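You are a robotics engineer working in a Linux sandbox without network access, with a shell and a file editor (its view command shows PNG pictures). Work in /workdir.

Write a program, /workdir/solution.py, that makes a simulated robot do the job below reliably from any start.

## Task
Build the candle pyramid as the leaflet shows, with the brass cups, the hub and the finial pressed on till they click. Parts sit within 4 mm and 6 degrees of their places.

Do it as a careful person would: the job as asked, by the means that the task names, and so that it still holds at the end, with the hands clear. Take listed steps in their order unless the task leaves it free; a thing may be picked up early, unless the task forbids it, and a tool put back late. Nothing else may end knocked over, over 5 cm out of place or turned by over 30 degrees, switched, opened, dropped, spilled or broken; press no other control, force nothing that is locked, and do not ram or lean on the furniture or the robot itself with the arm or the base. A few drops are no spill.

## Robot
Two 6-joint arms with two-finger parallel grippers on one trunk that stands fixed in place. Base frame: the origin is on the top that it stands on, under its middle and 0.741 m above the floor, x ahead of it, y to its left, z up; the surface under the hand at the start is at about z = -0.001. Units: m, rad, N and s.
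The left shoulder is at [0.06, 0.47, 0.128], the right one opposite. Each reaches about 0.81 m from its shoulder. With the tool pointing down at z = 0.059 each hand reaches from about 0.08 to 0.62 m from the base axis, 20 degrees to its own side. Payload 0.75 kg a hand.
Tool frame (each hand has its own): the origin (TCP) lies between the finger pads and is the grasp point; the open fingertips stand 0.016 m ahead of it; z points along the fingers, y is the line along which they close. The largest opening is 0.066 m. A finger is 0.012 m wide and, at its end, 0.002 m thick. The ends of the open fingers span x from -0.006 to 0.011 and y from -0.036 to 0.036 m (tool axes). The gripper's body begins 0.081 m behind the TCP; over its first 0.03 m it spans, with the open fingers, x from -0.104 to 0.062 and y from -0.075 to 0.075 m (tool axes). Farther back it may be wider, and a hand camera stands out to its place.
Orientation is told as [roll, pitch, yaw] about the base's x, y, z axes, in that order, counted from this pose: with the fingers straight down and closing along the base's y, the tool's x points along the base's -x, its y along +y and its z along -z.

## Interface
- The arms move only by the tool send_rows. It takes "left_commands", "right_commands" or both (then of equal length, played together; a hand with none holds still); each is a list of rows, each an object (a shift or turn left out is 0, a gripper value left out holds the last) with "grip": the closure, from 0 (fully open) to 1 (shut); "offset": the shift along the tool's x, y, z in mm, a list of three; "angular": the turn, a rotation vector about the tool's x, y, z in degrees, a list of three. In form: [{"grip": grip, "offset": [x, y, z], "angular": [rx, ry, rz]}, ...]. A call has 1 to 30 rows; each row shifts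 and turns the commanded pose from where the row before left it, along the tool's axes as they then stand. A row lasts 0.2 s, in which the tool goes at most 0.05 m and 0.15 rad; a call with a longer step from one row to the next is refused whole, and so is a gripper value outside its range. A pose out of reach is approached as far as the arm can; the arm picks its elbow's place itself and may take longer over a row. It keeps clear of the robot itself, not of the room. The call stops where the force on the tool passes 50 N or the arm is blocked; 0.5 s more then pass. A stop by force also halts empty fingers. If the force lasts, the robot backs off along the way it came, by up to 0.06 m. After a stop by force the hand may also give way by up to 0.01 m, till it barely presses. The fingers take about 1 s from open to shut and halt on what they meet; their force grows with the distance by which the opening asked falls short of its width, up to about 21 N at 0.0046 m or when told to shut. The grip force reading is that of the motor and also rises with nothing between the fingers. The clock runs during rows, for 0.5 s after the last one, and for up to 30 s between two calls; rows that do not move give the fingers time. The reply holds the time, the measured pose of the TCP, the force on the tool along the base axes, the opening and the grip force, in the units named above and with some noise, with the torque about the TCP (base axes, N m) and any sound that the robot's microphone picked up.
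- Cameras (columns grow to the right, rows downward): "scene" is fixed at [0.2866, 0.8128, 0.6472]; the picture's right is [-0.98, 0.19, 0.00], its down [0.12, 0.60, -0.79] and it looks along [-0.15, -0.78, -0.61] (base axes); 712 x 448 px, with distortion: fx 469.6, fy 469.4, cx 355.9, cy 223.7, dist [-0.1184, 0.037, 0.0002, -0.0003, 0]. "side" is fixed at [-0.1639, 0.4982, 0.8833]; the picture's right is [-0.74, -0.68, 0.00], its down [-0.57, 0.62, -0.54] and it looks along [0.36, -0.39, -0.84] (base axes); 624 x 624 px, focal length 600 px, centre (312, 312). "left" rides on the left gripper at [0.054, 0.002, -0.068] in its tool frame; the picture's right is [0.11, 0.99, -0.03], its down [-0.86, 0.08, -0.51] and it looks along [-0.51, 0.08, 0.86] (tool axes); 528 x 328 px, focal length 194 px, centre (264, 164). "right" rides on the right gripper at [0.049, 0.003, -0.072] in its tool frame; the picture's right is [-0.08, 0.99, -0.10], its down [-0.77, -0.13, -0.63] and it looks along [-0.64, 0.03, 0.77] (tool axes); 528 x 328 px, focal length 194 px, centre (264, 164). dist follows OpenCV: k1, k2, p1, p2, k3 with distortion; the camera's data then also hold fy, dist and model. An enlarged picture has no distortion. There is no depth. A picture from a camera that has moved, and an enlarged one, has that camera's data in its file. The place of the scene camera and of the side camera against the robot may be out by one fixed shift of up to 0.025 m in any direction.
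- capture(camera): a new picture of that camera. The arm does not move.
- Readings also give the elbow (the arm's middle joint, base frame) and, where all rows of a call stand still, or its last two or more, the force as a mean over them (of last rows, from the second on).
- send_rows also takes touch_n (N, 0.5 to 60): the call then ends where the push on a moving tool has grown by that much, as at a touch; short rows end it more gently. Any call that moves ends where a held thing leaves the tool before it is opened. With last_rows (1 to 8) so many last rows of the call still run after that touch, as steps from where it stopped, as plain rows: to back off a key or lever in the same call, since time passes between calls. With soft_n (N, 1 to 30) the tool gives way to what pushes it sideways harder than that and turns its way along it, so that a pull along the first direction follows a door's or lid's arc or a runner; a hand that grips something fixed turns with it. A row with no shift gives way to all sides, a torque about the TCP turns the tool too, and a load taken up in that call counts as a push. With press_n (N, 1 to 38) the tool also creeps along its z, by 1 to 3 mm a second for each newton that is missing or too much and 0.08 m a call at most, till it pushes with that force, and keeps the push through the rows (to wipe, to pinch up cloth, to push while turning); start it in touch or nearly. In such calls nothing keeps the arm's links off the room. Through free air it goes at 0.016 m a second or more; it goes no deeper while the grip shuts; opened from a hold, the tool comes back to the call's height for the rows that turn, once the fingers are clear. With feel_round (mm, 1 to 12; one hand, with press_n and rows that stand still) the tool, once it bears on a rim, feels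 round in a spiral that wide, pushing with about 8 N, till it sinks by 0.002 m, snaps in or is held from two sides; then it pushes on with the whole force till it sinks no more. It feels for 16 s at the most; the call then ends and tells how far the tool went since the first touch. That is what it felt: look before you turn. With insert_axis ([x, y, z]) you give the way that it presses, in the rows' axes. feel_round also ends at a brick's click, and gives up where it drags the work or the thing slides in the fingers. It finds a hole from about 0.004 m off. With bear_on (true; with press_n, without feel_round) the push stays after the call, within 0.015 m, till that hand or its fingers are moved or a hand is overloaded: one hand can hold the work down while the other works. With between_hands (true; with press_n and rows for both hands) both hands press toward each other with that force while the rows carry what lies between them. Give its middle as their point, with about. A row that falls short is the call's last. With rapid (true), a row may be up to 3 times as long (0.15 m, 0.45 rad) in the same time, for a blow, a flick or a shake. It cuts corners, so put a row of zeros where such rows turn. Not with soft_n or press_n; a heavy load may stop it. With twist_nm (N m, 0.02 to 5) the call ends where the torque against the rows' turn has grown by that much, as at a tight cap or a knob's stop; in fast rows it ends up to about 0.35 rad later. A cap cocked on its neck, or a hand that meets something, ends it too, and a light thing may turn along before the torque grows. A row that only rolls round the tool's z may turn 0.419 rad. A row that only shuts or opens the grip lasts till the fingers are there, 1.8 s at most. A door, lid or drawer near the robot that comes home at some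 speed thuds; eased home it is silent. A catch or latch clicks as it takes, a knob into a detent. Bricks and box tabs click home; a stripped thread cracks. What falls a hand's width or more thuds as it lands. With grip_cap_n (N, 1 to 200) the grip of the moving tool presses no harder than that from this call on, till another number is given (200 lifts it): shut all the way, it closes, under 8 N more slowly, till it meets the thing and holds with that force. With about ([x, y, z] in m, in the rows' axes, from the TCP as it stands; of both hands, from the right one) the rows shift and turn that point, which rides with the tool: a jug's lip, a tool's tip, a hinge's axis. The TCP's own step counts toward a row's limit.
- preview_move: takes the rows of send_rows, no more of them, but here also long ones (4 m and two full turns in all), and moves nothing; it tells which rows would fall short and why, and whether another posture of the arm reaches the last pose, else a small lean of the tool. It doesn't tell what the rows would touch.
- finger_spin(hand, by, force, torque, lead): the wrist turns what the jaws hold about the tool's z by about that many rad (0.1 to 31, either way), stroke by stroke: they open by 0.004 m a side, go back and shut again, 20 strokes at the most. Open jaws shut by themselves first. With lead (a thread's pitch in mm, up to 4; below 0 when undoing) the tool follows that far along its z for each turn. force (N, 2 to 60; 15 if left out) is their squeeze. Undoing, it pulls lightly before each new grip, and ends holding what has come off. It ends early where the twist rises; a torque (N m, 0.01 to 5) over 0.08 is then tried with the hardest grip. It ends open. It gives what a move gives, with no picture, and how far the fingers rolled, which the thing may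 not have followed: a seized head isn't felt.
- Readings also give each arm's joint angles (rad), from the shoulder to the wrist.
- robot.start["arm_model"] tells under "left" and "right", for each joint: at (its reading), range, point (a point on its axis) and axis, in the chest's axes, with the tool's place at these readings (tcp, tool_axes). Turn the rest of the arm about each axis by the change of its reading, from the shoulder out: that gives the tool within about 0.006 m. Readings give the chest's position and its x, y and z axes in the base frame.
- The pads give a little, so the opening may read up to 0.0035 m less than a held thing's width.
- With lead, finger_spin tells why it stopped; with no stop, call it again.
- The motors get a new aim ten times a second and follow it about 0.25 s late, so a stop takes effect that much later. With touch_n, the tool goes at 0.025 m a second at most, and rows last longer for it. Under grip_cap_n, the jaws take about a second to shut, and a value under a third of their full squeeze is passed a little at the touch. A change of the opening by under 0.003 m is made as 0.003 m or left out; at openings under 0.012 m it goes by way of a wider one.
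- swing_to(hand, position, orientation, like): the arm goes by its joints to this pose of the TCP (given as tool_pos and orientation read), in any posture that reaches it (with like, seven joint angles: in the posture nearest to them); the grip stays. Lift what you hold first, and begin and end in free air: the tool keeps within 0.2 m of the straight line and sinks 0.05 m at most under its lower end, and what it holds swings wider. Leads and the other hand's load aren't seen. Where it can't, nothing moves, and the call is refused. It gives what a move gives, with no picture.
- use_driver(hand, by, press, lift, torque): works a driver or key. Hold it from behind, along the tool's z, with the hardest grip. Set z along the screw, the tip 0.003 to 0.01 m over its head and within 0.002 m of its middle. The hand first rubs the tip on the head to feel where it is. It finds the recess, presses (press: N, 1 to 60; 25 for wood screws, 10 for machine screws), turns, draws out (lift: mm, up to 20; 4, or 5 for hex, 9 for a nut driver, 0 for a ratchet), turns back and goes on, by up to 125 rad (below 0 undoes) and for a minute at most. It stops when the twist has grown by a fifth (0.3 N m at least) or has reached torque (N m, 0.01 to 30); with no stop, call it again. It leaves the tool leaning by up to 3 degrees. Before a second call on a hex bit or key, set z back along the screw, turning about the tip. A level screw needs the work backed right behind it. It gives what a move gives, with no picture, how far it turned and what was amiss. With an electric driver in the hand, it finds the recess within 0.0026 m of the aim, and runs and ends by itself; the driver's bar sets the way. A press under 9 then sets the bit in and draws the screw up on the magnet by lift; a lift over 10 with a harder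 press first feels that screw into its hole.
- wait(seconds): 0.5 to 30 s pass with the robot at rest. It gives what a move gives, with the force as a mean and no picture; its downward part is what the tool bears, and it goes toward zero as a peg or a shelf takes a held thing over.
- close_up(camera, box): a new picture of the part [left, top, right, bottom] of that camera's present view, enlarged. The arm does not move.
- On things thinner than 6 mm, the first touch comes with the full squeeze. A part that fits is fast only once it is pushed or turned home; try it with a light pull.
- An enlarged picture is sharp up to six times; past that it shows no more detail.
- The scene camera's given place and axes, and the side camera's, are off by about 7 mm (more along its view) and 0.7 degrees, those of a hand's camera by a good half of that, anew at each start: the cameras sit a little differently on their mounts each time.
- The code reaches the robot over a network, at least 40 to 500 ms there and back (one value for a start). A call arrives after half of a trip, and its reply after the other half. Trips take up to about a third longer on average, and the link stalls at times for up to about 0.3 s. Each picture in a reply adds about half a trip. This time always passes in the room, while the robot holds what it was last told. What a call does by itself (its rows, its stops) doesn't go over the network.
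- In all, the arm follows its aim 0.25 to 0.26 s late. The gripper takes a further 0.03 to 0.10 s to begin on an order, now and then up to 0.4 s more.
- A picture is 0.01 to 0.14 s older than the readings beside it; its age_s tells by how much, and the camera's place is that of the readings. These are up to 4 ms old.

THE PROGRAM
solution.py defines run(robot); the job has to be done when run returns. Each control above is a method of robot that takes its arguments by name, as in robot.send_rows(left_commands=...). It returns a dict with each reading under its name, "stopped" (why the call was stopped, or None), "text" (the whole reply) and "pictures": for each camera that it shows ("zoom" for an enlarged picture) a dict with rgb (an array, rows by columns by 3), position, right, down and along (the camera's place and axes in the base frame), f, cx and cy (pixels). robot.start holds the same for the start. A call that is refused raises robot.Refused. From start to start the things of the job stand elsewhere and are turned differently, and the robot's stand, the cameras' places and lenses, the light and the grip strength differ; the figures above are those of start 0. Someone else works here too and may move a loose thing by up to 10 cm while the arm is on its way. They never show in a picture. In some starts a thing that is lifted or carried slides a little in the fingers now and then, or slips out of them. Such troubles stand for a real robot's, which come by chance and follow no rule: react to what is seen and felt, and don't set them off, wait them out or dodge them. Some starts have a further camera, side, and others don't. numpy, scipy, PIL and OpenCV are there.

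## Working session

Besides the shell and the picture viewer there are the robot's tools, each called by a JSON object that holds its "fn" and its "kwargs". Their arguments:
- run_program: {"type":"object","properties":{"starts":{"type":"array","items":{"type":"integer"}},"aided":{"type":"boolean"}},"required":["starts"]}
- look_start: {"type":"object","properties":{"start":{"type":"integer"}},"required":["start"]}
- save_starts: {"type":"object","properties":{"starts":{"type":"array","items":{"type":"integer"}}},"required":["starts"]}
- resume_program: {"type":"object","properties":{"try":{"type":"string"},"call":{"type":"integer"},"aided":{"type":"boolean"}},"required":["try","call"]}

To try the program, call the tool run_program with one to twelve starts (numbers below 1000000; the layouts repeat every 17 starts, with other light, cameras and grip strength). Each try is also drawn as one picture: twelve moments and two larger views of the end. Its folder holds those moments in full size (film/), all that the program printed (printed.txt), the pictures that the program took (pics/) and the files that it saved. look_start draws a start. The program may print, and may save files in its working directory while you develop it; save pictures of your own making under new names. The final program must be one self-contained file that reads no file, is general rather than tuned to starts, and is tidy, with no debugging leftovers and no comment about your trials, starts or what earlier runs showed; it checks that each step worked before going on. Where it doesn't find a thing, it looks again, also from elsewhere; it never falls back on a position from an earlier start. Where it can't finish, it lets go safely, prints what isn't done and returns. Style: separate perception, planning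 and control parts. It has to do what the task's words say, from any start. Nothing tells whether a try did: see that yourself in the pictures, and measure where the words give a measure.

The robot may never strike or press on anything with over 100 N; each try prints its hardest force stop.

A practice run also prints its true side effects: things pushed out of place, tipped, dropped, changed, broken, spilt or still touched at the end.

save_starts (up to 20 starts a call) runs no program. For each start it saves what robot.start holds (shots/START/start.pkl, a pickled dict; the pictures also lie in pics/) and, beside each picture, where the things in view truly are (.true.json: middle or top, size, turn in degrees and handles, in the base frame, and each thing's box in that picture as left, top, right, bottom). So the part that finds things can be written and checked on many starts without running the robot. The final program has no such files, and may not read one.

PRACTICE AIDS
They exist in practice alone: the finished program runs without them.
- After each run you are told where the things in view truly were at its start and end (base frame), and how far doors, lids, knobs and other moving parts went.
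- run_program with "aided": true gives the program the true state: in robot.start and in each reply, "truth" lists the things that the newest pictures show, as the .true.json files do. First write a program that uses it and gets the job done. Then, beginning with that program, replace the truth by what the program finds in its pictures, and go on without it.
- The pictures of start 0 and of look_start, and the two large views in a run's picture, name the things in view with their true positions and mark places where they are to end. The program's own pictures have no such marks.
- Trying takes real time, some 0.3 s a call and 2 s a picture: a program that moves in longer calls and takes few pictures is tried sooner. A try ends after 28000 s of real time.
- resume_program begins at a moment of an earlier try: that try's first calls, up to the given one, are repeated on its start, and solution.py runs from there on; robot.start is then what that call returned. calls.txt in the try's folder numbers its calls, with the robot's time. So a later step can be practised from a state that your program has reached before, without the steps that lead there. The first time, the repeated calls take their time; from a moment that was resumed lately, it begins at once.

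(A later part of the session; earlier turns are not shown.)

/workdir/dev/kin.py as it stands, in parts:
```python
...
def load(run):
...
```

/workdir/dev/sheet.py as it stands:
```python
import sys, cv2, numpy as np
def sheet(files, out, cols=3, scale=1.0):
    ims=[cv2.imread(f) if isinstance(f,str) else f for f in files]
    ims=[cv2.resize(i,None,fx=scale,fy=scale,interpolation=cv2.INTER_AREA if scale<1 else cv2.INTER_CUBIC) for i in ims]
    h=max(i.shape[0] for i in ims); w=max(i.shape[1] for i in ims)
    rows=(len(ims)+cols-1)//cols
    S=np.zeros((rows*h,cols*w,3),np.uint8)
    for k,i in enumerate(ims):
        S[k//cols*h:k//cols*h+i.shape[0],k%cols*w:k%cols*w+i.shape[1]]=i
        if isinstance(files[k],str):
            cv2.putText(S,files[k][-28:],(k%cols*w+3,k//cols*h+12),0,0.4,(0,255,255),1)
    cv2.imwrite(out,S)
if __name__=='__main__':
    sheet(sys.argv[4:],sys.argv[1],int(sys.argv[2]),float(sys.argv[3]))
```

{"fn": "run_program", "kwargs": {"starts": [0]}}

```text
start 0: the program ran to its end; ended at 535 s after 255 calls; force stops 0; side effects: none; picture: runs/010_start0/film.png
truly, at the start (base frame, m): pyramid base middle [0.394, 0.059, 0.03], turned 122.0 degrees; turntable middle [0.38, 0.367, 0.087], turned 88.0 degrees; turned pillar middle [0.408, 0.422, 0.072], turned -36.0 degrees; turned pillar middle [0.417, 0.254, 0.072], turned 3.0 degrees; cross beam middle [0.207, -0.161, 0.005], turned 85.0 degrees; slim red candle middle [0.297, 0.416, 0.04], turned 99.0 degrees; slim red candle middle [0.3, 0.36, 0.04], turned 123.0 degrees; slim red candle middle [0.303, 0.304, 0.04], turned -135.0 degrees; slim red candle middle [0.306, 0.248, 0.04], turned -129.0 degrees; wooden vane middle [0.394, -0.13, 0.035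], turned 91.0 degrees; wooden vane middle [0.397, -0.25, 0.035], turned -89.0 degrees; wooden vane middle [0.445, -0.129, 0.035], turned 91.0 degrees; wooden vane middle [0.448, -0.248, 0.035], turned -89.0 degrees; wooden vane middle [0.497, -0.128, 0.035], turned 91.0 degrees; wooden vane middle [0.499, -0.247, 0.035], turned -89.0 degrees; brass candle cup middle [0.237, 0.413, 0.021], turned -44.0 degrees
truly, at the end (base frame, m): pyramid base middle [0.394, 0.059, 0.03], turned 122.0 degrees; turntable middle [0.345, 0.35, 0.087], turned 91.0 degrees; turned pillar middle [0.408, 0.422, 0.072], turned -36.0 degrees; turned pillar middle [0.523, 0.297, 0.007], turned -1.0 degrees; cross beam middle [0.207, -0.161, 0.005], turned 85.0 degrees; slim red candle middle [0.297, 0.416, 0.04], turned 99.0 degrees; slim red candle middle [0.3, 0.36, 0.04], turned 123.0 degrees; slim red candle middle [0.303, 0.304, 0.04], turned -135.0 degrees; slim red candle middle [0.307, 0.248, 0.04], turned -128.0 degrees; wooden vane middle [0.395, -0.129, 0.035], turned 91.0 degrees; wooden vane middle [0.397, -0.249, 0.035], turned -89.0 degrees; wooden vane middle [0.446, -0.128, 0.035], turned 91.0 degrees; wooden vane middle [0.448, -0.248, 0.035], turned -89.0 degrees; wooden vane middle [0.497, -0.127, 0.035], turned 91.0 degrees; wooden vane middle [0.499, -0.247, 0.035], turned -89.0 degrees; brass candle cup middle [0.237, 0.412, 0.021], turned -44.0 degrees
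.7109] [0.5, 0.1, 0.9]
gap 0.0462 0.1
turntable
gap 0.0258 0.1
settle 2 [0.4, 0.4, -0.5]
settle 5 [-0.5, 0.9, -1.0]
gap 0.0048 21.2
    0.003 [-1.1 -0.   3. ] 0.0048 [-0.4, -0.2, -1.6] []
    0.006 [-0.9  0.3  5.4] 0.0048 [-2.4, 0.4, -2.3] []
    0.01 [-1.2  0.4  9.8] 0.0048 [0.6, 0.1, -2.5] []
    0.015 [-1.   0.2 13.6] 0.0048 [-3.4, 0.3, -1.9] []
    0.02 [-1.2  0.1 20.8] 0.0048 [-0.6, -0.3, -2.2] []
    0.03 [-0.4  1.  30.8] 0.0048 [0.2, -0.5, -2.8] []
    0.04 [-0.2  0.2 39.1] 0.0048 [-0.5, -0.2, -2.9] []
    0.05 [-0.6  0.8 50.6] 0.0048 [-0.2, 0.1, -1.3] []
settle 5 [6.7, -9.8, 31.8]
turntable back [  7.1103 -13.5216  32.2826] [0.6, 0.5, 1.2]
gap 0.0269 0.1
hub
gap 0.066 0.0
settle 3 [-0.4, 0.5, 0.1]
settle 1 [-0.5, -0.2, 1.5]
gap 0.0507 21.2
    0.003 [-0.2  0.1  4.5] 0.0507 [0.1, -0.3, -1.8] []
    0.006 [0.4 0.2 8.1] 0.0507 [0.1, 0.2, -2.8] []
    0.01 [-0.1 -0.3  9.9] 0.0507 [1.1, -0.3, -1.3] []
    0.015 [-0.2 -0.5 15.4] 0.0507 [0.4, 0.2, -2.2] []
    0.02 [ 0.3 -0.1 20.6] 0.0507 [0.5, -1.0, -1.5] []
    0.03 [-0.1 -0.4 31.3] 0.0507 [0.3, 0.1, -2.6] []
    0.04 [ 0.1  0.  40.7] 0.0507 [0.5, -0.2, -2.6] []
    0.05 [-0.2 -0.4 51. ] 0.0507 [1.0, 0.1, -1.5] []
settle 1 [-0.2, 0.2, 1.2]
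hub back [-0.1854  0.4985 -0.0337] [0.2, 0.3, 3.0]
gap 0.066 0.0
vane
gap 0.033 0.0
settle 3 [-0.1, 0.2, 1.3]
settle 1 [0.2, 0.6, 1.5]
gap 0.0088 21.3
    0.003 [0.4 0.4 4.7] 0.0088 [0.4, -0.4, -2.0] []
    0.006 [0.6 0.5 7.2] 0.0088 [-0.6, 0.4, -1.6] []
    0.01 [ 0.6  0.8 11. ] 0.0088 [0.7, -0.9, -2.4] []
    0.015 [ 0.2  0.5 16. ] 0.0088 [-0.2, 0.4, -3.2] []
    0.02 [ 0.   0.2 20.2] 0.0088 [0.0, -0.3, -1.5] []
    0.03 [-0.2 -0.1 30.4] 0.0088 [-0.1, 1.0, -1.5] []
    0.04 [ 0.   0.4 39.8] 0.0088 [0.2, 0.8, -2.2] []
    0.05 [-0.   0.4 50.2] 0.0088 [-0.2, -0.1, -2.4] []
settle 5 [-0.2, -0.1, 2.2]
vane back [-0.0266  0.302   1.265 ] [0.7, -0.2, 2.0]
gap 0.0326 0.1
finial
gap 0.0466 0.0
settle 2 [0.0, -0.2, -0.5]
settle 3 [-0.2, -1.0, 1.6]
gap 0.0146 20.9
    0.003 [0.7 0.2 3.8] 0.0146 [0.1, 0.5, -1.4] []
    0.006 [1.  0.2 6.9] 0.015 [0.2, 0.6, -2.1] []
    0.01 [ 1.2  0.5 11.4] 0.0146 [-0.3, 0.2, -2.7] []
    0.015 [ 1.2  0.6 16.2] 0.0146 [-0.4, -0.4, -2.0] []
    0.02 [ 1.5  0.5 20.9] 0.0146 [0.5, -0.3, -2.5] []
    0.03 [ 1.   0.3 31.8] 0.0146 [1.0, 0.1, -2.0] []
    0.04 [ 1.1  0.5 41.6] 0.0146 [0.0, 0.3, -2.5] []
    0.05 [ 1.4  0.6 51.6] 0.0146 [-0.1, 0.1, -2.0] []
settle 3 [0.1, -0.7, 0.6]
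finial back [-0.9903 -0.0751 -0.6733] [-0.4, 1.1, 1.1]
gap 0.0462 0.0
```

```bash
cd /workdir; head -18 runs/010_start0/printed.txt | cut -c1-170; grep -A16 '^hub$' runs/010_start0/printed.txt;grep -E 'STOP|back' runs/010_start0/printed.txt; cd dev; python3 - <<'E'
from kin import *
import sheet
L=load('../runs/010_start0');F={}
for n,kw,r in L:
    if n=='note' and 'tag' in kw: tag=kw['tag']
    if n=='close_up': F.setdefault(tag,[]).append(r['pictures']['zoom']['file'])
print({k:[x[-12:-9] for x in v] for k,v in F.items()})
E
```

```text
cup
gap 0.0459 0.0
settle 2 [0.2, -0.3, -0.2]
settle 2 [-0.1, 0.0, 0.5]
gap 0.0177 21.0
    0.003 [-0.1 -0.4  3.5] 0.0177 [-0.4, 0.3, -2.3] []
    0.006 [ 0.6 -0.2  5.9] 0.0177 [0.7, 0.7, -2.8] []
    0.01 [ 0.1  0.2 10.4] 0.0177 [0.8, 0.4, -2.5] []
    0.015 [ 0.7  0.2 15.5] 0.0177 [0.6, 0.1, -2.8] []
    0.02 [ 0.5 -0.7 20.3] 0.0177 [0.6, 0.2, -2.2] []
    0.03 [-0.2  0.2 30.6] 0.0177 [0.0, -0.9, -2.3] []
    0.04 [ 0.4  0.3 40.5] 0.0177 [0.2, 0.9, -2.0] []
    0.05 [ 0.2 -0.1 51.1] 0.0177 [0.3, 0.7, -2.2] []
settle 3 [-0.0, -0.4, 0.3]
cup back [ 0.2487 -0.5332  0.6875] [-0.7, 0.7, 6.3]
gap 0.0466 0.0
candle
gap 0.0466 0.1
hub
gap 0.066 0.0
settle 3 [-0.4, 0.5, 0.1]
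settle 1 [-0.5, -0.2, 1.5]
gap 0.0507 21.2
    0.003 [-0.2  0.1  4.5] 0.0507 [0.1, -0.3, -1.8] []
    0.006 [0.4 0.2 8.1] 0.0507 [0.1, 0.2, -2.8] []
    0.01 [-0.1 -0.3  9.9] 0.0507 [1.1, -0.3, -1.3] []
    0.015 [-0.2 -0.5 15.4] 0.0507 [0.4, 0.2, -2.2] []
    0.02 [ 0.3 -0.1 20.6] 0.0507 [0.5, -1.0, -1.5] []
    0.03 [-0.1 -0.4 31.3] 0.0507 [0.3, 0.1, -2.6] []
    0.04 [ 0.1  0.  40.7] 0.0507 [0.5, -0.2, -2.6] []
    0.05 [-0.2 -0.4 51. ] 0.0507 [1.0, 0.1, -1.5] []
settle 1 [-0.2, 0.2, 1.2]
hub back [-0.1854  0.4985 -0.0337] [0.2, 0.3, 3.0]
gap 0.066 0.0
vane
cup back [ 0.2487 -0.5332  0.6875] [-0.7, 0.7, 6.3]
candle back [0.6968 0.2475 1.4157] [0.2, 0.6, 5.0]
pillar back [ 10.2283 -13.1211  44.7109] [0.5, 0.1, 0.9]
turntable back [  7.1103 -13.5216  32.2826] [0.6, 0.5, 1.2]
hub back [-0.1854  0.4985 -0.0337] [0.2, 0.3, 3.0]
vane back [-0.0266  0.302   1.265 ] [0.7, -0.2, 2.0]
finial back [-0.9903 -0.0751 -0.6733] [-0.4, 1.1, 1.1]
{'cup pre': ['008'], 'cup held': ['025'], 'cup show': ['029', '031'], 'candle pre': ['047'], 'candle held': ['065'], 'candle show': ['069', '071'], 'pillar pre': ['084'], 'pillar held': ['100'], 'pillar show': ['104', '106'], 'turntable pre': ['125'], 'turntable held': ['145'], 'turntable show': ['149', '152'], 'hub pre': ['169'], 'hub held': ['185'], 'hub show': ['190', '193', '195', '198'], 'vane pre': ['211'], 'vane held': ['226'], 'vane show': ['233', '235', '237', '241'], 'finial pre': ['259'], 'finial held': ['274'], 'finial show': ['281', '283', '285', '289']}
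```

```bash
cd /workdir && ls -la . dev src runs
```

```text
.:
total 52
drwxr-xr-x  9 agent agent  4096 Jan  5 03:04 .
drwxr-xr-x 22 root  root   4096 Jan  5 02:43 ..
drwxr-xr-x  2 agent agent  4096 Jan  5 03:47 dev
drwxr-xr-x  2 agent agent  4096 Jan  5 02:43 pics
drwxr-xr-x 13 agent agent  4096 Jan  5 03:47 runs
drwxr-xr-x 19 agent agent  4096 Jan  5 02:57 shots
-rw-r--r--  1 agent agent 11931 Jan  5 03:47 solution.py
drwxr-xr-x  2 agent agent  4096 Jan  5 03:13 src
drwxr-xr-x  3 agent agent  4096 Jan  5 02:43 start0
drwxr-xr-x  2 agent agent  4096 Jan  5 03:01 view

dev:
total 1332
drwxr-xr-x 2 agent agent   4096 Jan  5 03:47 .
drwxr-xr-x 9 agent agent   4096 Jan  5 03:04 ..
-rw-r--r-- 1 agent agent    465 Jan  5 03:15 an2.py
-rw-r--r-- 1 agent agent   1085 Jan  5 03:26 an3.py
-rw-r--r-- 1 agent agent   1250 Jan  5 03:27 an4.py
-rw-r--r-- 1 agent agent   1597 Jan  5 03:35 cal0.py
-rw-r--r-- 1 agent agent   2571 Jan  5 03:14 calfit.py
-rw-r--r-- 1 agent agent   3209 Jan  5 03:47 carm.py
-rw-r--r-- 1 agent agent   1616 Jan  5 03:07 exp1.py
-rw-r--r-- 1 agent agent   1046 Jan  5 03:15 exp2.py
-rw-r--r-- 1 agent agent   1162 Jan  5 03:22 exp3.py
-rw-r--r-- 1 agent agent   1921 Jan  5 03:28 exp4.py
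-rw-r--r-- 1 agent agent   2928 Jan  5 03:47 exp5.py
-rw-r--r-- 1 agent agent   5437 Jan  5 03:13 fit0.py
-rw-r--r-- 1 agent agent 253553 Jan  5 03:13 fit_005_start2.pkl
-rw-r--r-- 1 agent agent 506990 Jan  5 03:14 fit_006_start0.pkl
-rw-r--r-- 1 agent agent 507398 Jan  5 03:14 fit_006_start3.pkl
-rw-r--r-- 1 agent agent    940 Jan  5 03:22 fric.py
-rw-r--r-- 1 agent agent   4197 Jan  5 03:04 kin.py
-rw-r--r-- 1 agent agent    164 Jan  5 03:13 lib.py
-rw-r--r-- 1 agent agent   1094 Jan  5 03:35 mkcal.py
-rw-r--r-- 1 agent agent    677 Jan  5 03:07 rect.py
-rw-r--r-- 1 agent agent    751 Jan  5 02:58 sheet.py
-rw-r--r-- 1 agent agent    634 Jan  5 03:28 t.py

runs:
total 52
drwxr-xr-x 13 agent agent 4096 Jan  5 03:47 .
drwxr-xr-x  9 agent agent 4096 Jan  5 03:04 ..
drwxr-xr-x  3 agent agent 4096 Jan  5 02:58 002_start1
drwxr-xr-x  4 agent agent 4096 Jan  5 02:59 003_start0
drwxr-xr-x  4 agent agent 4096 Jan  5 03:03 004_start0
drwxr-xr-x  4 agent agent 4096 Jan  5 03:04 005_start0
drwxr-xr-x  4 agent agent 4096 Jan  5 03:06 005_start2
drwxr-xr-x  4 agent agent 4096 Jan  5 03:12 006_start0
drwxr-xr-x  4 agent agent 4096 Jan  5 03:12 006_start3
drwxr-xr-x  4 agent agent 4096 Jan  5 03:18 007_start3
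drwxr-xr-x  4 agent agent 4096 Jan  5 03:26 008_start3
drwxr-xr-x  4 agent agent 4096 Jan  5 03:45 009_start0
drwxr-xr-x  4 agent agent 4096 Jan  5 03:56 010_start0

src:
total 24
drwxr-xr-x 2 agent agent 4096 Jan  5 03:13 .
drwxr-xr-x 9 agent agent 4096 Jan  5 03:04 ..
-rw-r--r-- 1 agent agent 3109 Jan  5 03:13 a_geometry.py
-rw-r--r-- 1 agent agent 8931 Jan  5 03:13 b_solids.py
```

```bash
cd /workdir && cat src/a_geometry.py src/b_solids.py
```

```text
import itertools
import math

import cv2
import numpy as np
from scipy.spatial import ConvexHull
from scipy.spatial.transform import Rotation

MM = 0.001
DEG = math.pi / 180
UP = np.array([0.0, 0.0, 1.0])
norm = np.linalg.norm


# ======================================================================================
# Geometry
# ======================================================================================

def skew(v):
    return np.array([[0, -v[2], v[1]], [v[2], 0, -v[0]], [-v[1], v[0], 0]], float)


def turn(vector):
    """The pose that turns by a rotation vector."""
    result, angle = np.eye(4), norm(vector)
    if angle > 1e-12:
        k = skew(vector) / angle
        result[:3, :3] += math.sin(angle) * k + (1 - math.cos(angle)) * k @ k
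    return result


def turn_x(angle):
    c, s = math.cos(angle), math.sin(angle)
    return np.array([[1, 0, 0, 0], [0, c, -s, 0], [0, s, c, 0], [0, 0, 0, 1.0]])


def turn_y(angle):
    c, s = math.cos(angle), math.sin(angle)
    return np.array([[c, 0, s, 0], [0, 1, 0, 0], [-s, 0, c, 0], [0, 0, 0, 1.0]])


def turn_z(angle):
    c, s = math.cos(angle), math.sin(angle)
    return np.array([[c, -s, 0, 0], [s, c, 0, 0], [0, 0, 1, 0], [0, 0, 0, 1.0]])


def shift(x, y, z):
    return np.array([[1, 0, 0, x], [0, 1, 0, y], [0, 0, 1, z], [0, 0, 0, 1.0]])


def nudge(twist):
    """The pose for a small motion: three shifts, then a rotation vector."""
    result = turn(twist[3:])
    result[:3, 3] = twist[:3]
    return result


def twist_of(pose):
    r = pose[:3, :3]
    axis = np.array([r[2, 1] - r[1, 2], r[0, 2] - r[2, 0], r[1, 0] - r[0, 1]]) / 2
    sine, cosine = norm(axis), (r[0, 0] + r[1, 1] + r[2, 2] - 1) / 2
    if cosine < -0.99:
        axis = Rotation.from_matrix(r).as_rotvec()
    elif sine > 1e-12:
        axis *= math.atan2(sine, cosine) / sine
    return np.concatenate([pose[:3, 3], axis])


def inverse(pose):
    result = np.eye(4)
    result[:3, :3] = pose[:3, :3].T
    result[:3, 3] = -pose[:3, 3] @ pose[:3, :3]
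    return result


def apply(pose, points):
    return points @ pose[:3, :3].T + pose[:3, 3]


def adjoint(pose):
    """Carries a small motion from the pose's own frame into the outer frame."""
    result = np.zeros((6, 6))
    result[:3, :3] = result[3:, 3:] = pose[:3, :3]
    result[:3, 3:] = skew(pose[:3, 3]) @ pose[:3, :3]
    return result


def unit(v):
    return v / (norm(v, axis=-1, keepdims=True) + 1e-12)


def angle_between(a, b):
    return math.acos(min(1.0, max(-1.0, float(unit(a) @ unit(b)))))


def turn_onto(a, b):
    """The shortest turn that brings direction a onto direction b."""
    return turn(unit(skew(a) @ b) * angle_between(a, b))


def about(point, rotation):
    return shift(*point) @ rotation @ shift(*-np.asarray(point))


def wrap(angle, period=2 * math.pi):
    return (angle + period / 2) % period - period / 2


def spread(a, b, step):
    """Evenly spaced points between a and b, without the ends."""
    count = max(1, int(round(norm(np.subtract(b, a)) / step)))
    return np.asarray(a) + np.outer((np.arange(count) + 0.5) / count, np.subtract(b, a))


# ======================================================================================
# Solids. Measures are in mm. An edge sample is a row of point, tangent and the normals
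# of the two faces that meet there.
# ======================================================================================

def ring_samples(centre, radius, first, second, step):
    count = max(12, int(2 * math.pi * radius / step))
    angles = np.arange(count) * 2 * math.pi / count
    out = np.stack([np.cos(angles), np.sin(angles), np.zeros(count)], 1)
    return np.hstack([centre + radius * out, np.cross(UP, out),
                      first[0] * out + first[1] * UP, second[0] * out + second[1] * UP])


def line_samples(a, b, first, second, step):
    points = spread(a, b, step)
    return np.hstack([points, np.tile(np.r_[unit(b - a), first, second], (len(points), 1))])


class Turned:
    """A round solid, given by its (radius, height) profile from the bottom up."""

    def __init__(self, profile, colour, at=(0, 0), step=1.0):
        self.colour, self.at = colour, np.array([*at, 0.0])
        self.profile = np.array([(0, profile[0][1]), *profile, (0, profile[-1][1])], float)
        self.run = np.diff(self.profile, axis=0)
        normals = unit(self.run[:, ::-1] * [1, -1])
        self.edges = np.vstack([np.zeros((0, 12))] + [
            ring_samples(self.at + z * UP, r, below, above, step)
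            for (r, z), below, above in zip(self.profile[1:], normals, normals[1:])
            if r > 1 and below @ above < 0.85])
        self.flank = np.array([(*point, *n) for a, b, n in zip(self.profile, self.profile[1:], normals)
                               if n[0] > 0.2 for point in spread(a, b, step)])

    def outline(self, eye):
        x, y, height = eye - self.at
        r, z, out, rise = self.flank.T
        cosine = (r - rise / out * (height - z)) / (math.hypot(x, y) + 1e-9)
        r, z, out, rise, cosine = (np.tile(v[abs(cosine) < 1], 2) for v in (r, z, out, rise, cosine))
        angles = math.atan2(y, x) + np.arccos(cosine) * np.repeat([1, -1], len(r) // 2)
        c, s = np.cos(angles), np.sin(angles)
        sides = np.stack([r * c + self.at[0], r * s + self.at[1], z, -rise * c, -rise * s, out,
                          out * c, out * s, rise, out * c, out * s, rise], 1)
        return np.vstack([self.edges, sides])

    def hides(self, points, eye, margin):
        tall = self.run[:, 1] > 1e-6
        (r0, z0), (dr, dz) = self.profile[:-1][tall].T, self.run[tall].T
        start, ray = points - self.at, eye - points
        rise = np.where(abs(ray[:, 2:]) < 1e-6, 1e-6, ray[:, 2:])
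        enter, leave = (z0 - margin - start[:, 2:]) / rise, (z0 + dz + margin - start[:, 2:]) / rise
        low, high = np.maximum(np.minimum(enter, leave), 0), np.minimum(np.maximum(enter, leave), 1)
        radius, growth = r0 + margin + dr / dz * (start[:, 2:] - z0), dr / dz * rise
        a = (ray[:, :2] ** 2).sum(1)[:, None] - growth ** 2
        b = (ray[:, :2] * start[:, :2]).sum(1)[:, None] - radius * growth
        c = (start[:, :2] ** 2).sum(1)[:, None] - radius ** 2
        nearest = np.clip(-b / np.maximum(a, 1e-9), low, high)
        inside = np.minimum.reduce([(a * t + 2 * b) * t + c for t in (low, high, nearest)]) < 0
        return (inside & (low < high)).any(1)

    def distance(self, points):
        local = points - self.at
        r, z = np.hypot(local[:, 0], local[:, 1]), local[:, 2]
        dr, dz = r[:, None] - self.profile[:-1, 0], z[:, None] - self.profile[:-1, 1]
        t = np.clip((dr * self.run[:, 0] + dz * self.run[:, 1]) / ((self.run ** 2).sum(1) + 1e-9), 0, 1)
        gap = np.sqrt(((dr - t * self.run[:, 0]) ** 2 + (dz - t * self.run[:, 1]) ** 2).min(1))
        inside = r < np.interp(z, self.profile[1:-1, 1], self.profile[1:-1, 0], -1, -1)
        return np.where(inside, -gap, gap)

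    def skin(self, step):
        corners = self.profile[1:-1]
        levels = [corners] + [spread(a, b, step) for a, b in zip(corners, corners[1:]) if norm(b - a) > step]
        return np.vstack([ring_samples(self.at + z * UP, r, (0, 0), (0, 0), step)[:, :3]
                          for r, z in np.vstack(levels)])


class Block:
    """A convex solid, given by its corners."""

    def __init__(self, corners, colour, step=1.0):
        self.colour, self.corners = colour, np.array(corners, float)
        hull = ConvexHull(self.corners)
        self.faces = np.unique(hull.equations.round(5), axis=0)
        normals = hull.equations[:, :3]
        self.lines = [(*self.corners[np.delete(hull.simplices[i], k)], normals[i], normals[j])
                      for i, others in enumerate(hull.neighbors) for k, j in enumerate(others)
                      if j > i and normals[i] @ normals[j] < 0.9999]
        self.edges = np.vstack([line_samples(*line, step) for line in self.lines])

    def outline(self, eye):
        return self.edges

    def hides(self, points, eye, margin):
        height = points @ self.faces[:, :3].T + self.faces[:, 3] - margin
        slope = (eye - points) @ self.faces[:, :3].T
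        slope[abs(slope) < 1e-9] = 1e-9
        crossing = -height / slope
        return np.where(slope < 0, crossing, 0).max(1, initial=0) < np.where(slope > 0, crossing, 1).min(1, initial=1)

    def distance(self, points):
        return (points @ self.faces[:, :3].T + self.faces[:, 3]).max(1)

    def skin(self, step):
        return np.vstack([self.corners] + [spread(a, b, step) for a, b, _, _ in self.lines if norm(b - a) > step])


def box(xs, ys, zs, colour, step=1.0):
    return Block(list(itertools.product(xs, ys, zs)), colour, step)


def round_hole(x, y, z, radius, facing=1):
    return ring_samples(np.array([x, y, z], float), radius, (0, facing), (-1, 0), 0.8)


def square_hole(pose, half):
    corners = apply(pose, np.array([(1, 1, 0), (-1, 1, 0), (-1, -1, 0), (1, -1, 0)]) * float(half))
    return np.vstack([line_samples(a, b, UP, unit(pose[:3, 3] - (a + b) / 2), 0.8)[1:-1]
                      for a, b in zip(corners, np.roll(corners, -1, 0))])


RIM, CREASE, HOLE = range(3)


class Shape:
    """Solids and hole mouths that move as one."""

    def __init__(self, solids, holes=()):
        self.solids = solids
        self.holes = np.vstack([np.zeros((0, 12)), *holes])
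        self.skin = thinned(np.vstack([solid.skin(5.0) for solid in solids]), 2.0)
        self.centre = (self.skin.min(0) + self.skin.max(0)) / 2
        self.radius = norm(self.skin - self.centre, axis=1).max()

    def hides(self, points, eye, margin):
        """Which points the shape hides from the eye."""
        hidden = np.zeros(len(points), bool)
        ray, offset = eye - points, self.centre - points
        t = np.clip((ray * offset).sum(1) / (ray ** 2).sum(1), 0, 1)
        near = np.flatnonzero(norm(offset - t[:, None] * ray, axis=1) < self.radius + margin + 1)
        if len(near):
            for solid in self.solids:
                hidden[near] |= solid.hides(points[near], eye, margin)
        return hidden

    def distance(self, points):
        return np.minimum.reduce([solid.distance(points) for solid in self.solids])

    def edges(self, eye, spacing):
        """The edges seen from the eye, no denser than the angle `spacing`.

        Gives points, the outward normals of their planes of sight, kinds and colours.
        """
        groups = [solid.outline(eye) for solid in self.solids] + [self.holes]
        colours = np.repeat([solid.colour for solid in self.solids] + [self.solids[0].colour],
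                            [len(group) for group in groups])
        rows = np.vstack(groups)
        sight = unit(eye - rows[:, :3])
        first, second = (sight * rows[:, 6:9]).sum(1), (sight * rows[:, 9:]).sum(1)
        bend = (rows[:, 6:9] * rows[:, 9:]).sum(1)
        kinds = np.where(np.minimum(first, second) > 1e-4, CREASE, RIM)
        kinds[len(rows) - len(self.holes):] = HOLE
        normals = np.cross(sight, rows[:, 3:6])
        seen = np.where(kinds == HOLE, first > 0.15, np.maximum(first, second) > -1e-4)
        seen &= ((kinds != CREASE) | ((bend < 0.85) & (np.minimum(first, second) > 0.12)))
        keep = np.flatnonzero(seen & (norm(normals, axis=1) > 0.1))
        outward = np.where((kinds == HOLE)[:, None], rows[:, 9:], rows[:, 6:9] + rows[:, 9:])
        normals = unit(normals) * np.where((normals * outward).sum(1) < 0, -1, 1)[:, None]
        keep = keep[~self.hides(rows[keep, :3] + 0.3 * sight[keep], eye, -0.04)]
        keep = keep[np.argsort(kinds[keep] == CREASE, kind="stable")]
        keep = keep[first_in_cells(sight[keep], spacing)]
        return rows[keep, :3], normals[keep], kinds[keep], colours[keep]


def first_in_cells(points, size):
    cells = np.floor(points / size).astype(np.int64) @ np.array([1, 1 << 16, 1 << 32])
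    return np.sort(np.unique(cells, return_index=True)[1])


def thinned(points, size):
    return points[first_in_cells(points, size)]
```

```bash
cd /workdir && cat dev/kin.py dev/carm.py dev/cal0.py dev/exp5.py
```

```text
import numpy as np, pickle
from scipy.spatial.transform import Rotation as Ro
np.set_printoptions(precision=4,suppress=True,linewidth=200)
R0=np.diag([-1.,1,-1])
def rot(v): return Ro.from_rotvec(v).as_matrix()
def rx(a): return rot([a,0,0])
def ry(a): return rot([0,a,0])
def rz(a): return rot([0,0,a])
def lg(R): return Ro.from_matrix(R).as_rotvec()
def pose(R=np.eye(3),p=(0,0,0)):
    T=np.eye(4);T[:3,:3]=R;T[:3,3]=p;return T
inv=np.linalg.inv
SH={'left':np.array([0.06,0.47,0.128]),'right':np.array([0.06,-0.47,0.128])}
SG={'left':np.array([-1,1,1,-1,1,-1.]),'right':np.ones(6)}
LT=0.1997
def frames(h,q):
    T=pose(rz(q[0]),SH[h]);F=[T]
    T=T@pose(ry(q[1]));F.append(T)
    T=T@pose(ry(q[2]),[0.0596,0,0.3]);F.append(T)
    T=T@pose(rz(q[3]),[0,0,0.2]);F.append(T)
    T=T@pose(ry(q[4]),[0,0,0.1]);F.append(T)
    T=T@pose(rz(q[5]),[0,0,LT]);F.append(T)
    return F
def fk(h,q): return frames(h,q)[-1]
def ik(h,T,near=None):
    w=T[:3,3]-LT*T[:3,2]-SH[h]
    q0=np.arctan2(w[1],w[0]); r=np.hypot(w[0],w[1]); d=np.linalg.norm(w)
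    a=np.hypot(.0596,.3);b=.3;off=np.arctan2(.0596,.3)
    if d>a+b-1e-3: return None
    q1=np.arctan2(r,w[2])-np.arccos((a*a+d*d-b*b)/(2*a*d))-off
    q2=np.pi-np.arccos((a*a+b*b-d*d)/(2*a*b))+off
    M=(rz(q0)@ry(q1+q2)).T@T[:3,:3]
    q4=np.arccos(np.clip(M[2,2],-1,1));q3=np.arctan2(M[1,2],M[0,2]);q5=np.arctan2(M[2,1],-M[2,0])
    return np.array([q0,q1,q2,q3,q4,q5])
def rd_pose(r,h): return pose(Ro.from_euler('xyz',r[h+'_orientation']).as_matrix()@R0,r[h+'_tool_pos'])
def rd_q(r,h): return np.delete(r[h+'_joint angles'],2)*SG[h]
def rpy(T): return Ro.from_matrix(T[:3,:3]@R0).as_euler('xyz')
def cam_pose(p):
    U,_,V=np.linalg.svd(np.array([p['right'],p['down'],p['along']]).T); return pose(U@V,p['position'])
class Log:
    def __init__(s,robot):
        s.r=robot;s.start=robot.start;s.Refused=robot.Refused;s.f=open('log.pkl','wb');s.put('start',{},robot.start)
    def put(s,n,k,r):
        r=dict(r);r['pictures']={c:{a:b for a,b in p.items() if a!='rgb'} for c,p in r.get('pictures',{}).items()}
        pickle.dump((n,k,r),s.f);s.f.flush()
    def note(s,k): pickle.dump(('note',k,{'pictures':{}}),s.f)
    def __getattr__(s,n):
        def f(**k):
            r=getattr(s.r,n)(**k);s.put(n,k,r);return r
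        return f
class Arm:
    def __init__(s,robot,h): s.r=robot;s.h=h;s.cmd=rd_pose(robot.start,h);s.last=robot.start
    def swing(s,T):
        s.last=s.r.swing_to(hand=s.h,position=T[:3,3].tolist(),orientation=rpy(T).tolist(),like=np.insert(ik(s.h,T)*SG[s.h],2,0).tolist());s.cmd=T.copy();s.r.note(dict(h=s.h,cmd=s.cmd));return s.last
    def rows(s,Ts,grip=None,**k):
        rows=[]
        for T in Ts:
            D=inv(s.cmd)@T;s.cmd=T.copy()
            rows.append({'offset':(D[:3,3]*1000).tolist(),'angular':np.degrees(lg(D[:3,:3])).tolist()})
            if grip is not None: rows[-1]['grip']=grip
        for i in range(0,len(rows),30):
            s.last=s.r.send_rows(**{s.h+'_commands':rows[i:i+30]},**k)
        s.r.note(dict(h=s.h,cmd=s.cmd))
        return s.last
    def line(s,T,**k):
        d=T[:3,3]-s.cmd[:3,3];w=lg(s.cmd[:3,:3].T@T[:3,:3])
        n=int(max(np.linalg.norm(d)/.04,np.linalg.norm(w)/.14))+1
        return s.rows([pose(s.cmd[:3,:3]@rot(w*i/n),s.cmd[:3,3]+d*i/n) for i in range(1,n+1)]+[T],**k)
    def joint(s,T,**k):
        a=ik(s.h,s.cmd);b=ik(s.h,T);n=2
        while True:
            Ts=[fk(s.h,a+(b-a)*i/n) for i in range(n+1)]
            if all(np.linalg.norm((inv(A)@B)[:3,3])<.045 and np.linalg.norm(lg((inv(A)@B)[:3,:3]))<.145 for A,B in zip(Ts,Ts[1:])):break
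            n+=2
        return s.rows(Ts[1:]+[T],**k)
def load(run):
    import glob
    L=[];f=open(glob.glob(run+'/**/log.pkl',recursive=True)[0],'rb')
    while True:
        try:L.append(pickle.load(f))
        except EOFError:break
    files=sorted([x for x in glob.glob(run+'/pics/*.png')],key=lambda x:int(x.split('/')[-1].split('_')[0]))
    n0=files[0].split('/')[-1].split('_')[0]
    k=0
    for c,p in L[0][2]['pictures'].items(): p['file']=f'{run}/pics/{n0}_{c}.png';k+=1
    for n,kw,r in L[1:]:
        for c,p in r['pictures'].items(): p['file']=files[k] if k<len(files) else None;k+=1
    return L
def sag(q):
    a=q[1];b=q[1]+q[2];t=np.sin(b)*np.cos(q[4])+np.cos(b)*np.cos(q[3])*np.sin(q[4])
    e=3.4*np.sin(b)+.67*t;s=e+5.8*np.sin(a)+1.0*np.cos(a)
    return -.0033*np.array([0,s,e,0,0,0])
LEAD=np.array([4.5,11,8,2,2,5])*1e-3
class CArm(Arm):
    def __init__(s,robot,h,off,M,W): Arm.__init__(s,robot,h);s.W=np.array(W);s.off=np.array(off);s.M=np.array(M)
    def rows(s,Ts,grip=None,**k):
        rows=[]
        for T in Ts:
            D=inv(s.cmd)@T;o=np.round(D[:3,3]*1000,1);a=np.round(np.degrees(lg(D[:3,:3])),2);s.cmd=s.cmd@pose(rot(np.radians(a)),o/1000)
            rows.append({'offset':o.tolist(),'angular':a.tolist()})
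            if grip is not None: rows[-1]['grip']=grip
        for i in range(0,len(rows),30):
            s.last=s.r.send_rows(**{s.h+'_commands':rows[i:i+30]},**k)
            if s.last['stopped']: print('STOP',s.last['stopped']);s.cmd=rd_pose(s.last,s.h);break
        s.r.note(dict(h=s.h,cmd=s.cmd))
        return s.last
    def q(s): return ik(s.h,rd_pose(s.last,s.h))+s.off
    def T(s): return s.W@fk(s.h,s.q())
    def ik(s,T): return ik(s.h,inv(s.W)@T)
    def qs(s,Q,**k):
        prev=s.q();C=[ik(s.h,s.cmd)]
        for q in Q:
            C.append(q-s.off+sag(q)+LEAD*np.clip((q-prev)/.001,-1,1));prev=q
        Ts=[]
        for a,b in zip(C,C[1:]):
            D=inv(fk(s.h,a))@fk(s.h,b);n=int(max(np.linalg.norm(D[:3,3])/.04,np.linalg.norm(lg(D[:3,:3]))/.13))+1
            Ts+=[fk(s.h,a+(b-a)*i/n) for i in range(1,n+1)]
        return s.rows(Ts,**k)
    def go(s,T,**k):
        a=s.q();b=s.ik(T);n=int(abs(b-a).max()/.07)+1
        return s.qs([a+(b-a)*i/n for i in range(1,n+1)],**k)
    def lin(s,T,step=.01,**k):
        A=s.T();d=T[:3,3]-A[:3,3];w=lg(A[:3,:3].T@T[:3,:3]);n=int(max(np.linalg.norm(d)/step,np.linalg.norm(w)/.1))+1
        return s.qs([s.ik(pose(A[:3,:3]@rot(w*i/n),A[:3,3]+d*i/n)) for i in range(1,n+1)],**k)
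    def settle(s,T,tol=.0007):
        E=[]
        for i in range(5):
            e=s.T()[:3,3]-T[:3,3];E.append((e*1000).round(1).tolist())
            if np.linalg.norm(e[:2])<tol and abs(e[2])<2*tol: break
            s.qs([s.ik(T)])
        print('settle',len(E),E[-1])
    def grip(s,g,**k):
        r=s.rows([s.cmd]*2,grip=g,**k);print('gap',r[s.h+'_finger_gap'],r[s.h+'_gripper_force']);return r
    def zoom(s,P,z):
        p=s.r.start['pictures'][s.h];Q=inv(s.T()@s.M)@np.r_[P,1];u=Q[:2]/Q[2]*p['f']+[264,164];hw=np.array([264,164])/z
        u=np.clip(u,hw,[528,328]-hw);return s.r.close_up(camera=s.h,box=[int(v) for v in np.r_[u-hw,u+hw]])
    def look(s,eye,P):
        best=None
        for roll in np.arange(0,6.28,.1):
            z=(P-eye)/np.linalg.norm(P-eye);x=np.cross(z,[.01,0,1]);x/=np.linalg.norm(x)
            T=pose(np.array([x,np.cross(z,x),z]).T@rz(roll)@rx(-.33),eye)@inv(s.M);q=s.ik(T)
            if q is None or abs(q[5])>2.9 or not .3<q[4]<2.1 or abs(q[3])>2.5 or q[2]<.45: continue
            c=T[2,2]*-1+.2*abs(q[3])+.05*abs(q[5])+(2*T[2,2] if eye[2]>.17 else 0)
            if min((T@[x,y,z,1])[2] for x,y,z in((0,.035,.016),(0,-.035,.016),(-.11,0,-.11),(0,.075,-.08),(0,-.075,-.08)))<.17: continue
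            if best is None or c<best[0]: best=c,T
CAL={'left': ([-0.018484426700829445, 0.006187994424261307, 0.0070454922703802846, 0.0559701702374187, 0.03500507401386511, 0.02336974036979131], [[0.1129540368133628, -0.8526255463402073, -0.5101676815475756, 0.05303409813265075], [0.9930678779727016, 0.08007062387702166, 0.08605164106941941, 0.0019025065694986676], [-0.03252038293687705, -0.5163510171579093, 0.855759342206459, -0.06266538640661262], [0.0, 0.0, 0.0, 1.0]], [[0.999954615129628, 2.0743539785897774e-05, -0.009527184823596864, 0.009843966369639134], [-8.11525513107594e-05, 0.99997989644663, -0.006340356208488978, -0.001406341614242669], [0.009526861771897028, 0.0063408416075995885, 0.9999345141720464, -0.004281247032063049], [0.0, 0.0, 0.0, 1.0]]), 'right': ([6.029034620544222e-05, 0.0007344619175338515, 0.002188315465216477, -0.0039096070249960806, -0.005720369474714224, 0.03834538154160113], [[-0.08038780214716006, -0.7712279988078207, -0.6314627266282886, 0.048630524833348586], [0.9919407978257448, -0.12414217822716238, 0.025341136395981984, 0.0016809273060321873], [-0.0979349522630882, -0.6243365225901006, 0.7749920333044252, -0.07557813844534296], [0.0, 0.0, 0.0, 1.0]], [[0.9999997494114536, 7.926846306492967e-06, -0.0007078941976763714, -0.0008368252488018535], [-4.801982265642741e-06, 0.9999902573511595, 0.004414202045971491, 0.0005117150757737929], [0.0007079222916129717, -0.004414197540527635, 0.9999900068031191, -0.0013851147648591584], [0.0, 0.0, 0.0, 1.0]])}
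HUB=[0.32474258083201524, -0.21189227975631866, 0.032999999999999974]
FIN=[0.26645727319718804, -0.33461199098655875, 0.19427375049981857]
def run(robot):
    robot=Log(robot)
    A={h:CArm(robot,h,*CAL[h]) for h in('left','right')};L,Rr=A['left'],A['right']
    for h,sg in(('right',-1),('left',1)):
        A[h].swing(pose(R0,[0.3,sg*0.4,0.28]))
    sc=robot.start['pictures']['scene'];SC=cam_pose(sc)
    def szoom(P,z):
        Q=inv(SC)@np.r_[P,1];u=Q[:2]/Q[2]*sc['f']+[356,224];hw=np.array([356,224])/z;u=np.clip(u,hw,[712,448]-hw);robot.close_up(camera='scene',box=[int(v) for v in np.r_[u-hw,u+hw]])
    def show(a,b,name,G,below,z,g0=.3,lift=.3,dx=0):
        sg=1 if a.h=='left' else -1;print(name)
        robot.note(dict(tag=name+' pre',h=a.h))
        a.go(pose(G[:3,:3],[G[0,3],G[1,3],.26]),grip=0);a.swing(a.cmd);a.lin(pose(p=[0,0,.05])@G);a.zoom(G[:3,3]-[0,0,below],2.)
        a.grip(g0);a.settle(pose(p=[0,0,.04])@G);a.lin(G,.005);a.settle(G,.001)
        a.grip(1)
        for dz in(.003,.006,.01,.015,.02,.03,.04,.05):
            r=a.qs([a.ik(pose(p=[0,0,dz])@G)]);print('   ',dz,((a.T()-G)[:3,3]*1000).round(1),r[a.h+'_finger_gap'],r[a.h+'_contact_force'],[l for l in r['text'].split('\n') if 'sound' in l or 'heard' in l])
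            if r['stopped'] or r[a.h+'_finger_gap']<.002: a.zoom(G[:3,3],2);a.lin(pose(G[:3,:3],[G[0,3],G[1,3],.26]));return
        robot.note(dict(tag=name+' held',h=a.h));a.zoom(a.T()[:3,3]-[0,0,below],2.)
        a.lin(pose(G[:3,:3],[G[0,3],G[1,3],lift]),.03)
        robot.note(dict(tag=name+' show',h=a.h))
        if a is L:
            c=np.array([.33,.52,.37-below]);v=(c-SC[:3,3]);v/=np.linalg.norm(v);y=np.cross(v,[0,0,1]);y/=np.linalg.norm(y);S=pose(np.array([v,y,np.cross(v,y)]).T,c)
            for Rm in(np.eye(3),ry(-.8)):
                a.go(S@pose(Rm)@pose(p=[0,0,-below]));szoom((a.T()@[0,0,below,1])[:3],z)
        else:
            c=np.array([.27,sg*.13,.26]);S=pose(rz(-sg*np.pi/2)@R0,c)@pose(p=[-dx,0,-below]);a.go(S)
            b.go(b.look(c+[0,-sg*.2,0.0],c))
            for Rm in(np.eye(3),rz(sg*np.pi/2),rz(sg*3.0),rx(-sg*.8)@rz(sg*1.2)):
                a.go(pose(p=c)@pose(Rm)@pose(p=-c)@S);b.zoom((a.T()@[dx,0,below,1])[:3],z)
            b.go(pose(R0,[0.3,-sg*0.3,0.3]))
        a.go(pose(G[:3,:3],[G[0,3],G[1,3],lift]))
        if a.last[a.h+'_finger_gap']<.002: return
        a.lin(pose(p=[0,0,.02])@G);a.settle(pose(p=[0,0,.018])@G);r=a.lin(G,.003,touch_n=8);print(name,'back',(a.T()-G)[:3,3]*1000,r[a.h+'_contact_force'])
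        a.grip(g0);a.lin(pose(G[:3,:3],[G[0,3],G[1,3],.26]))
    show(L,Rr,'cup',pose(R0,[.2395,.413,.039]),.018,6)
    show(L,Rr,'candle',pose(R0,[.3085,.248,.068]),.028,3.2)
    show(L,Rr,'pillar',pose(rz(-.6)@R0,[.419,.2525,.136]),.064,2)
    show(L,Rr,'turntable',pose(rz(-.6)@R0,[.382,.3655,.16]),.075,1.9,.6,.33)
    show(Rr,L,'hub',pose(R0,[HUB[0]+.0025,HUB[1],.037]),.012,4,0)
    show(Rr,L,'vane',pose(rz(np.radians(91))@R0,[.3945,-.160,.052]),.017,3.3,.5,dx=-.03)
    show(Rr,L,'finial',pose(rz(FIN[2])@R0,[FIN[0]+.01,FIN[1]+.002,.0185]),.012,6,.3)
```

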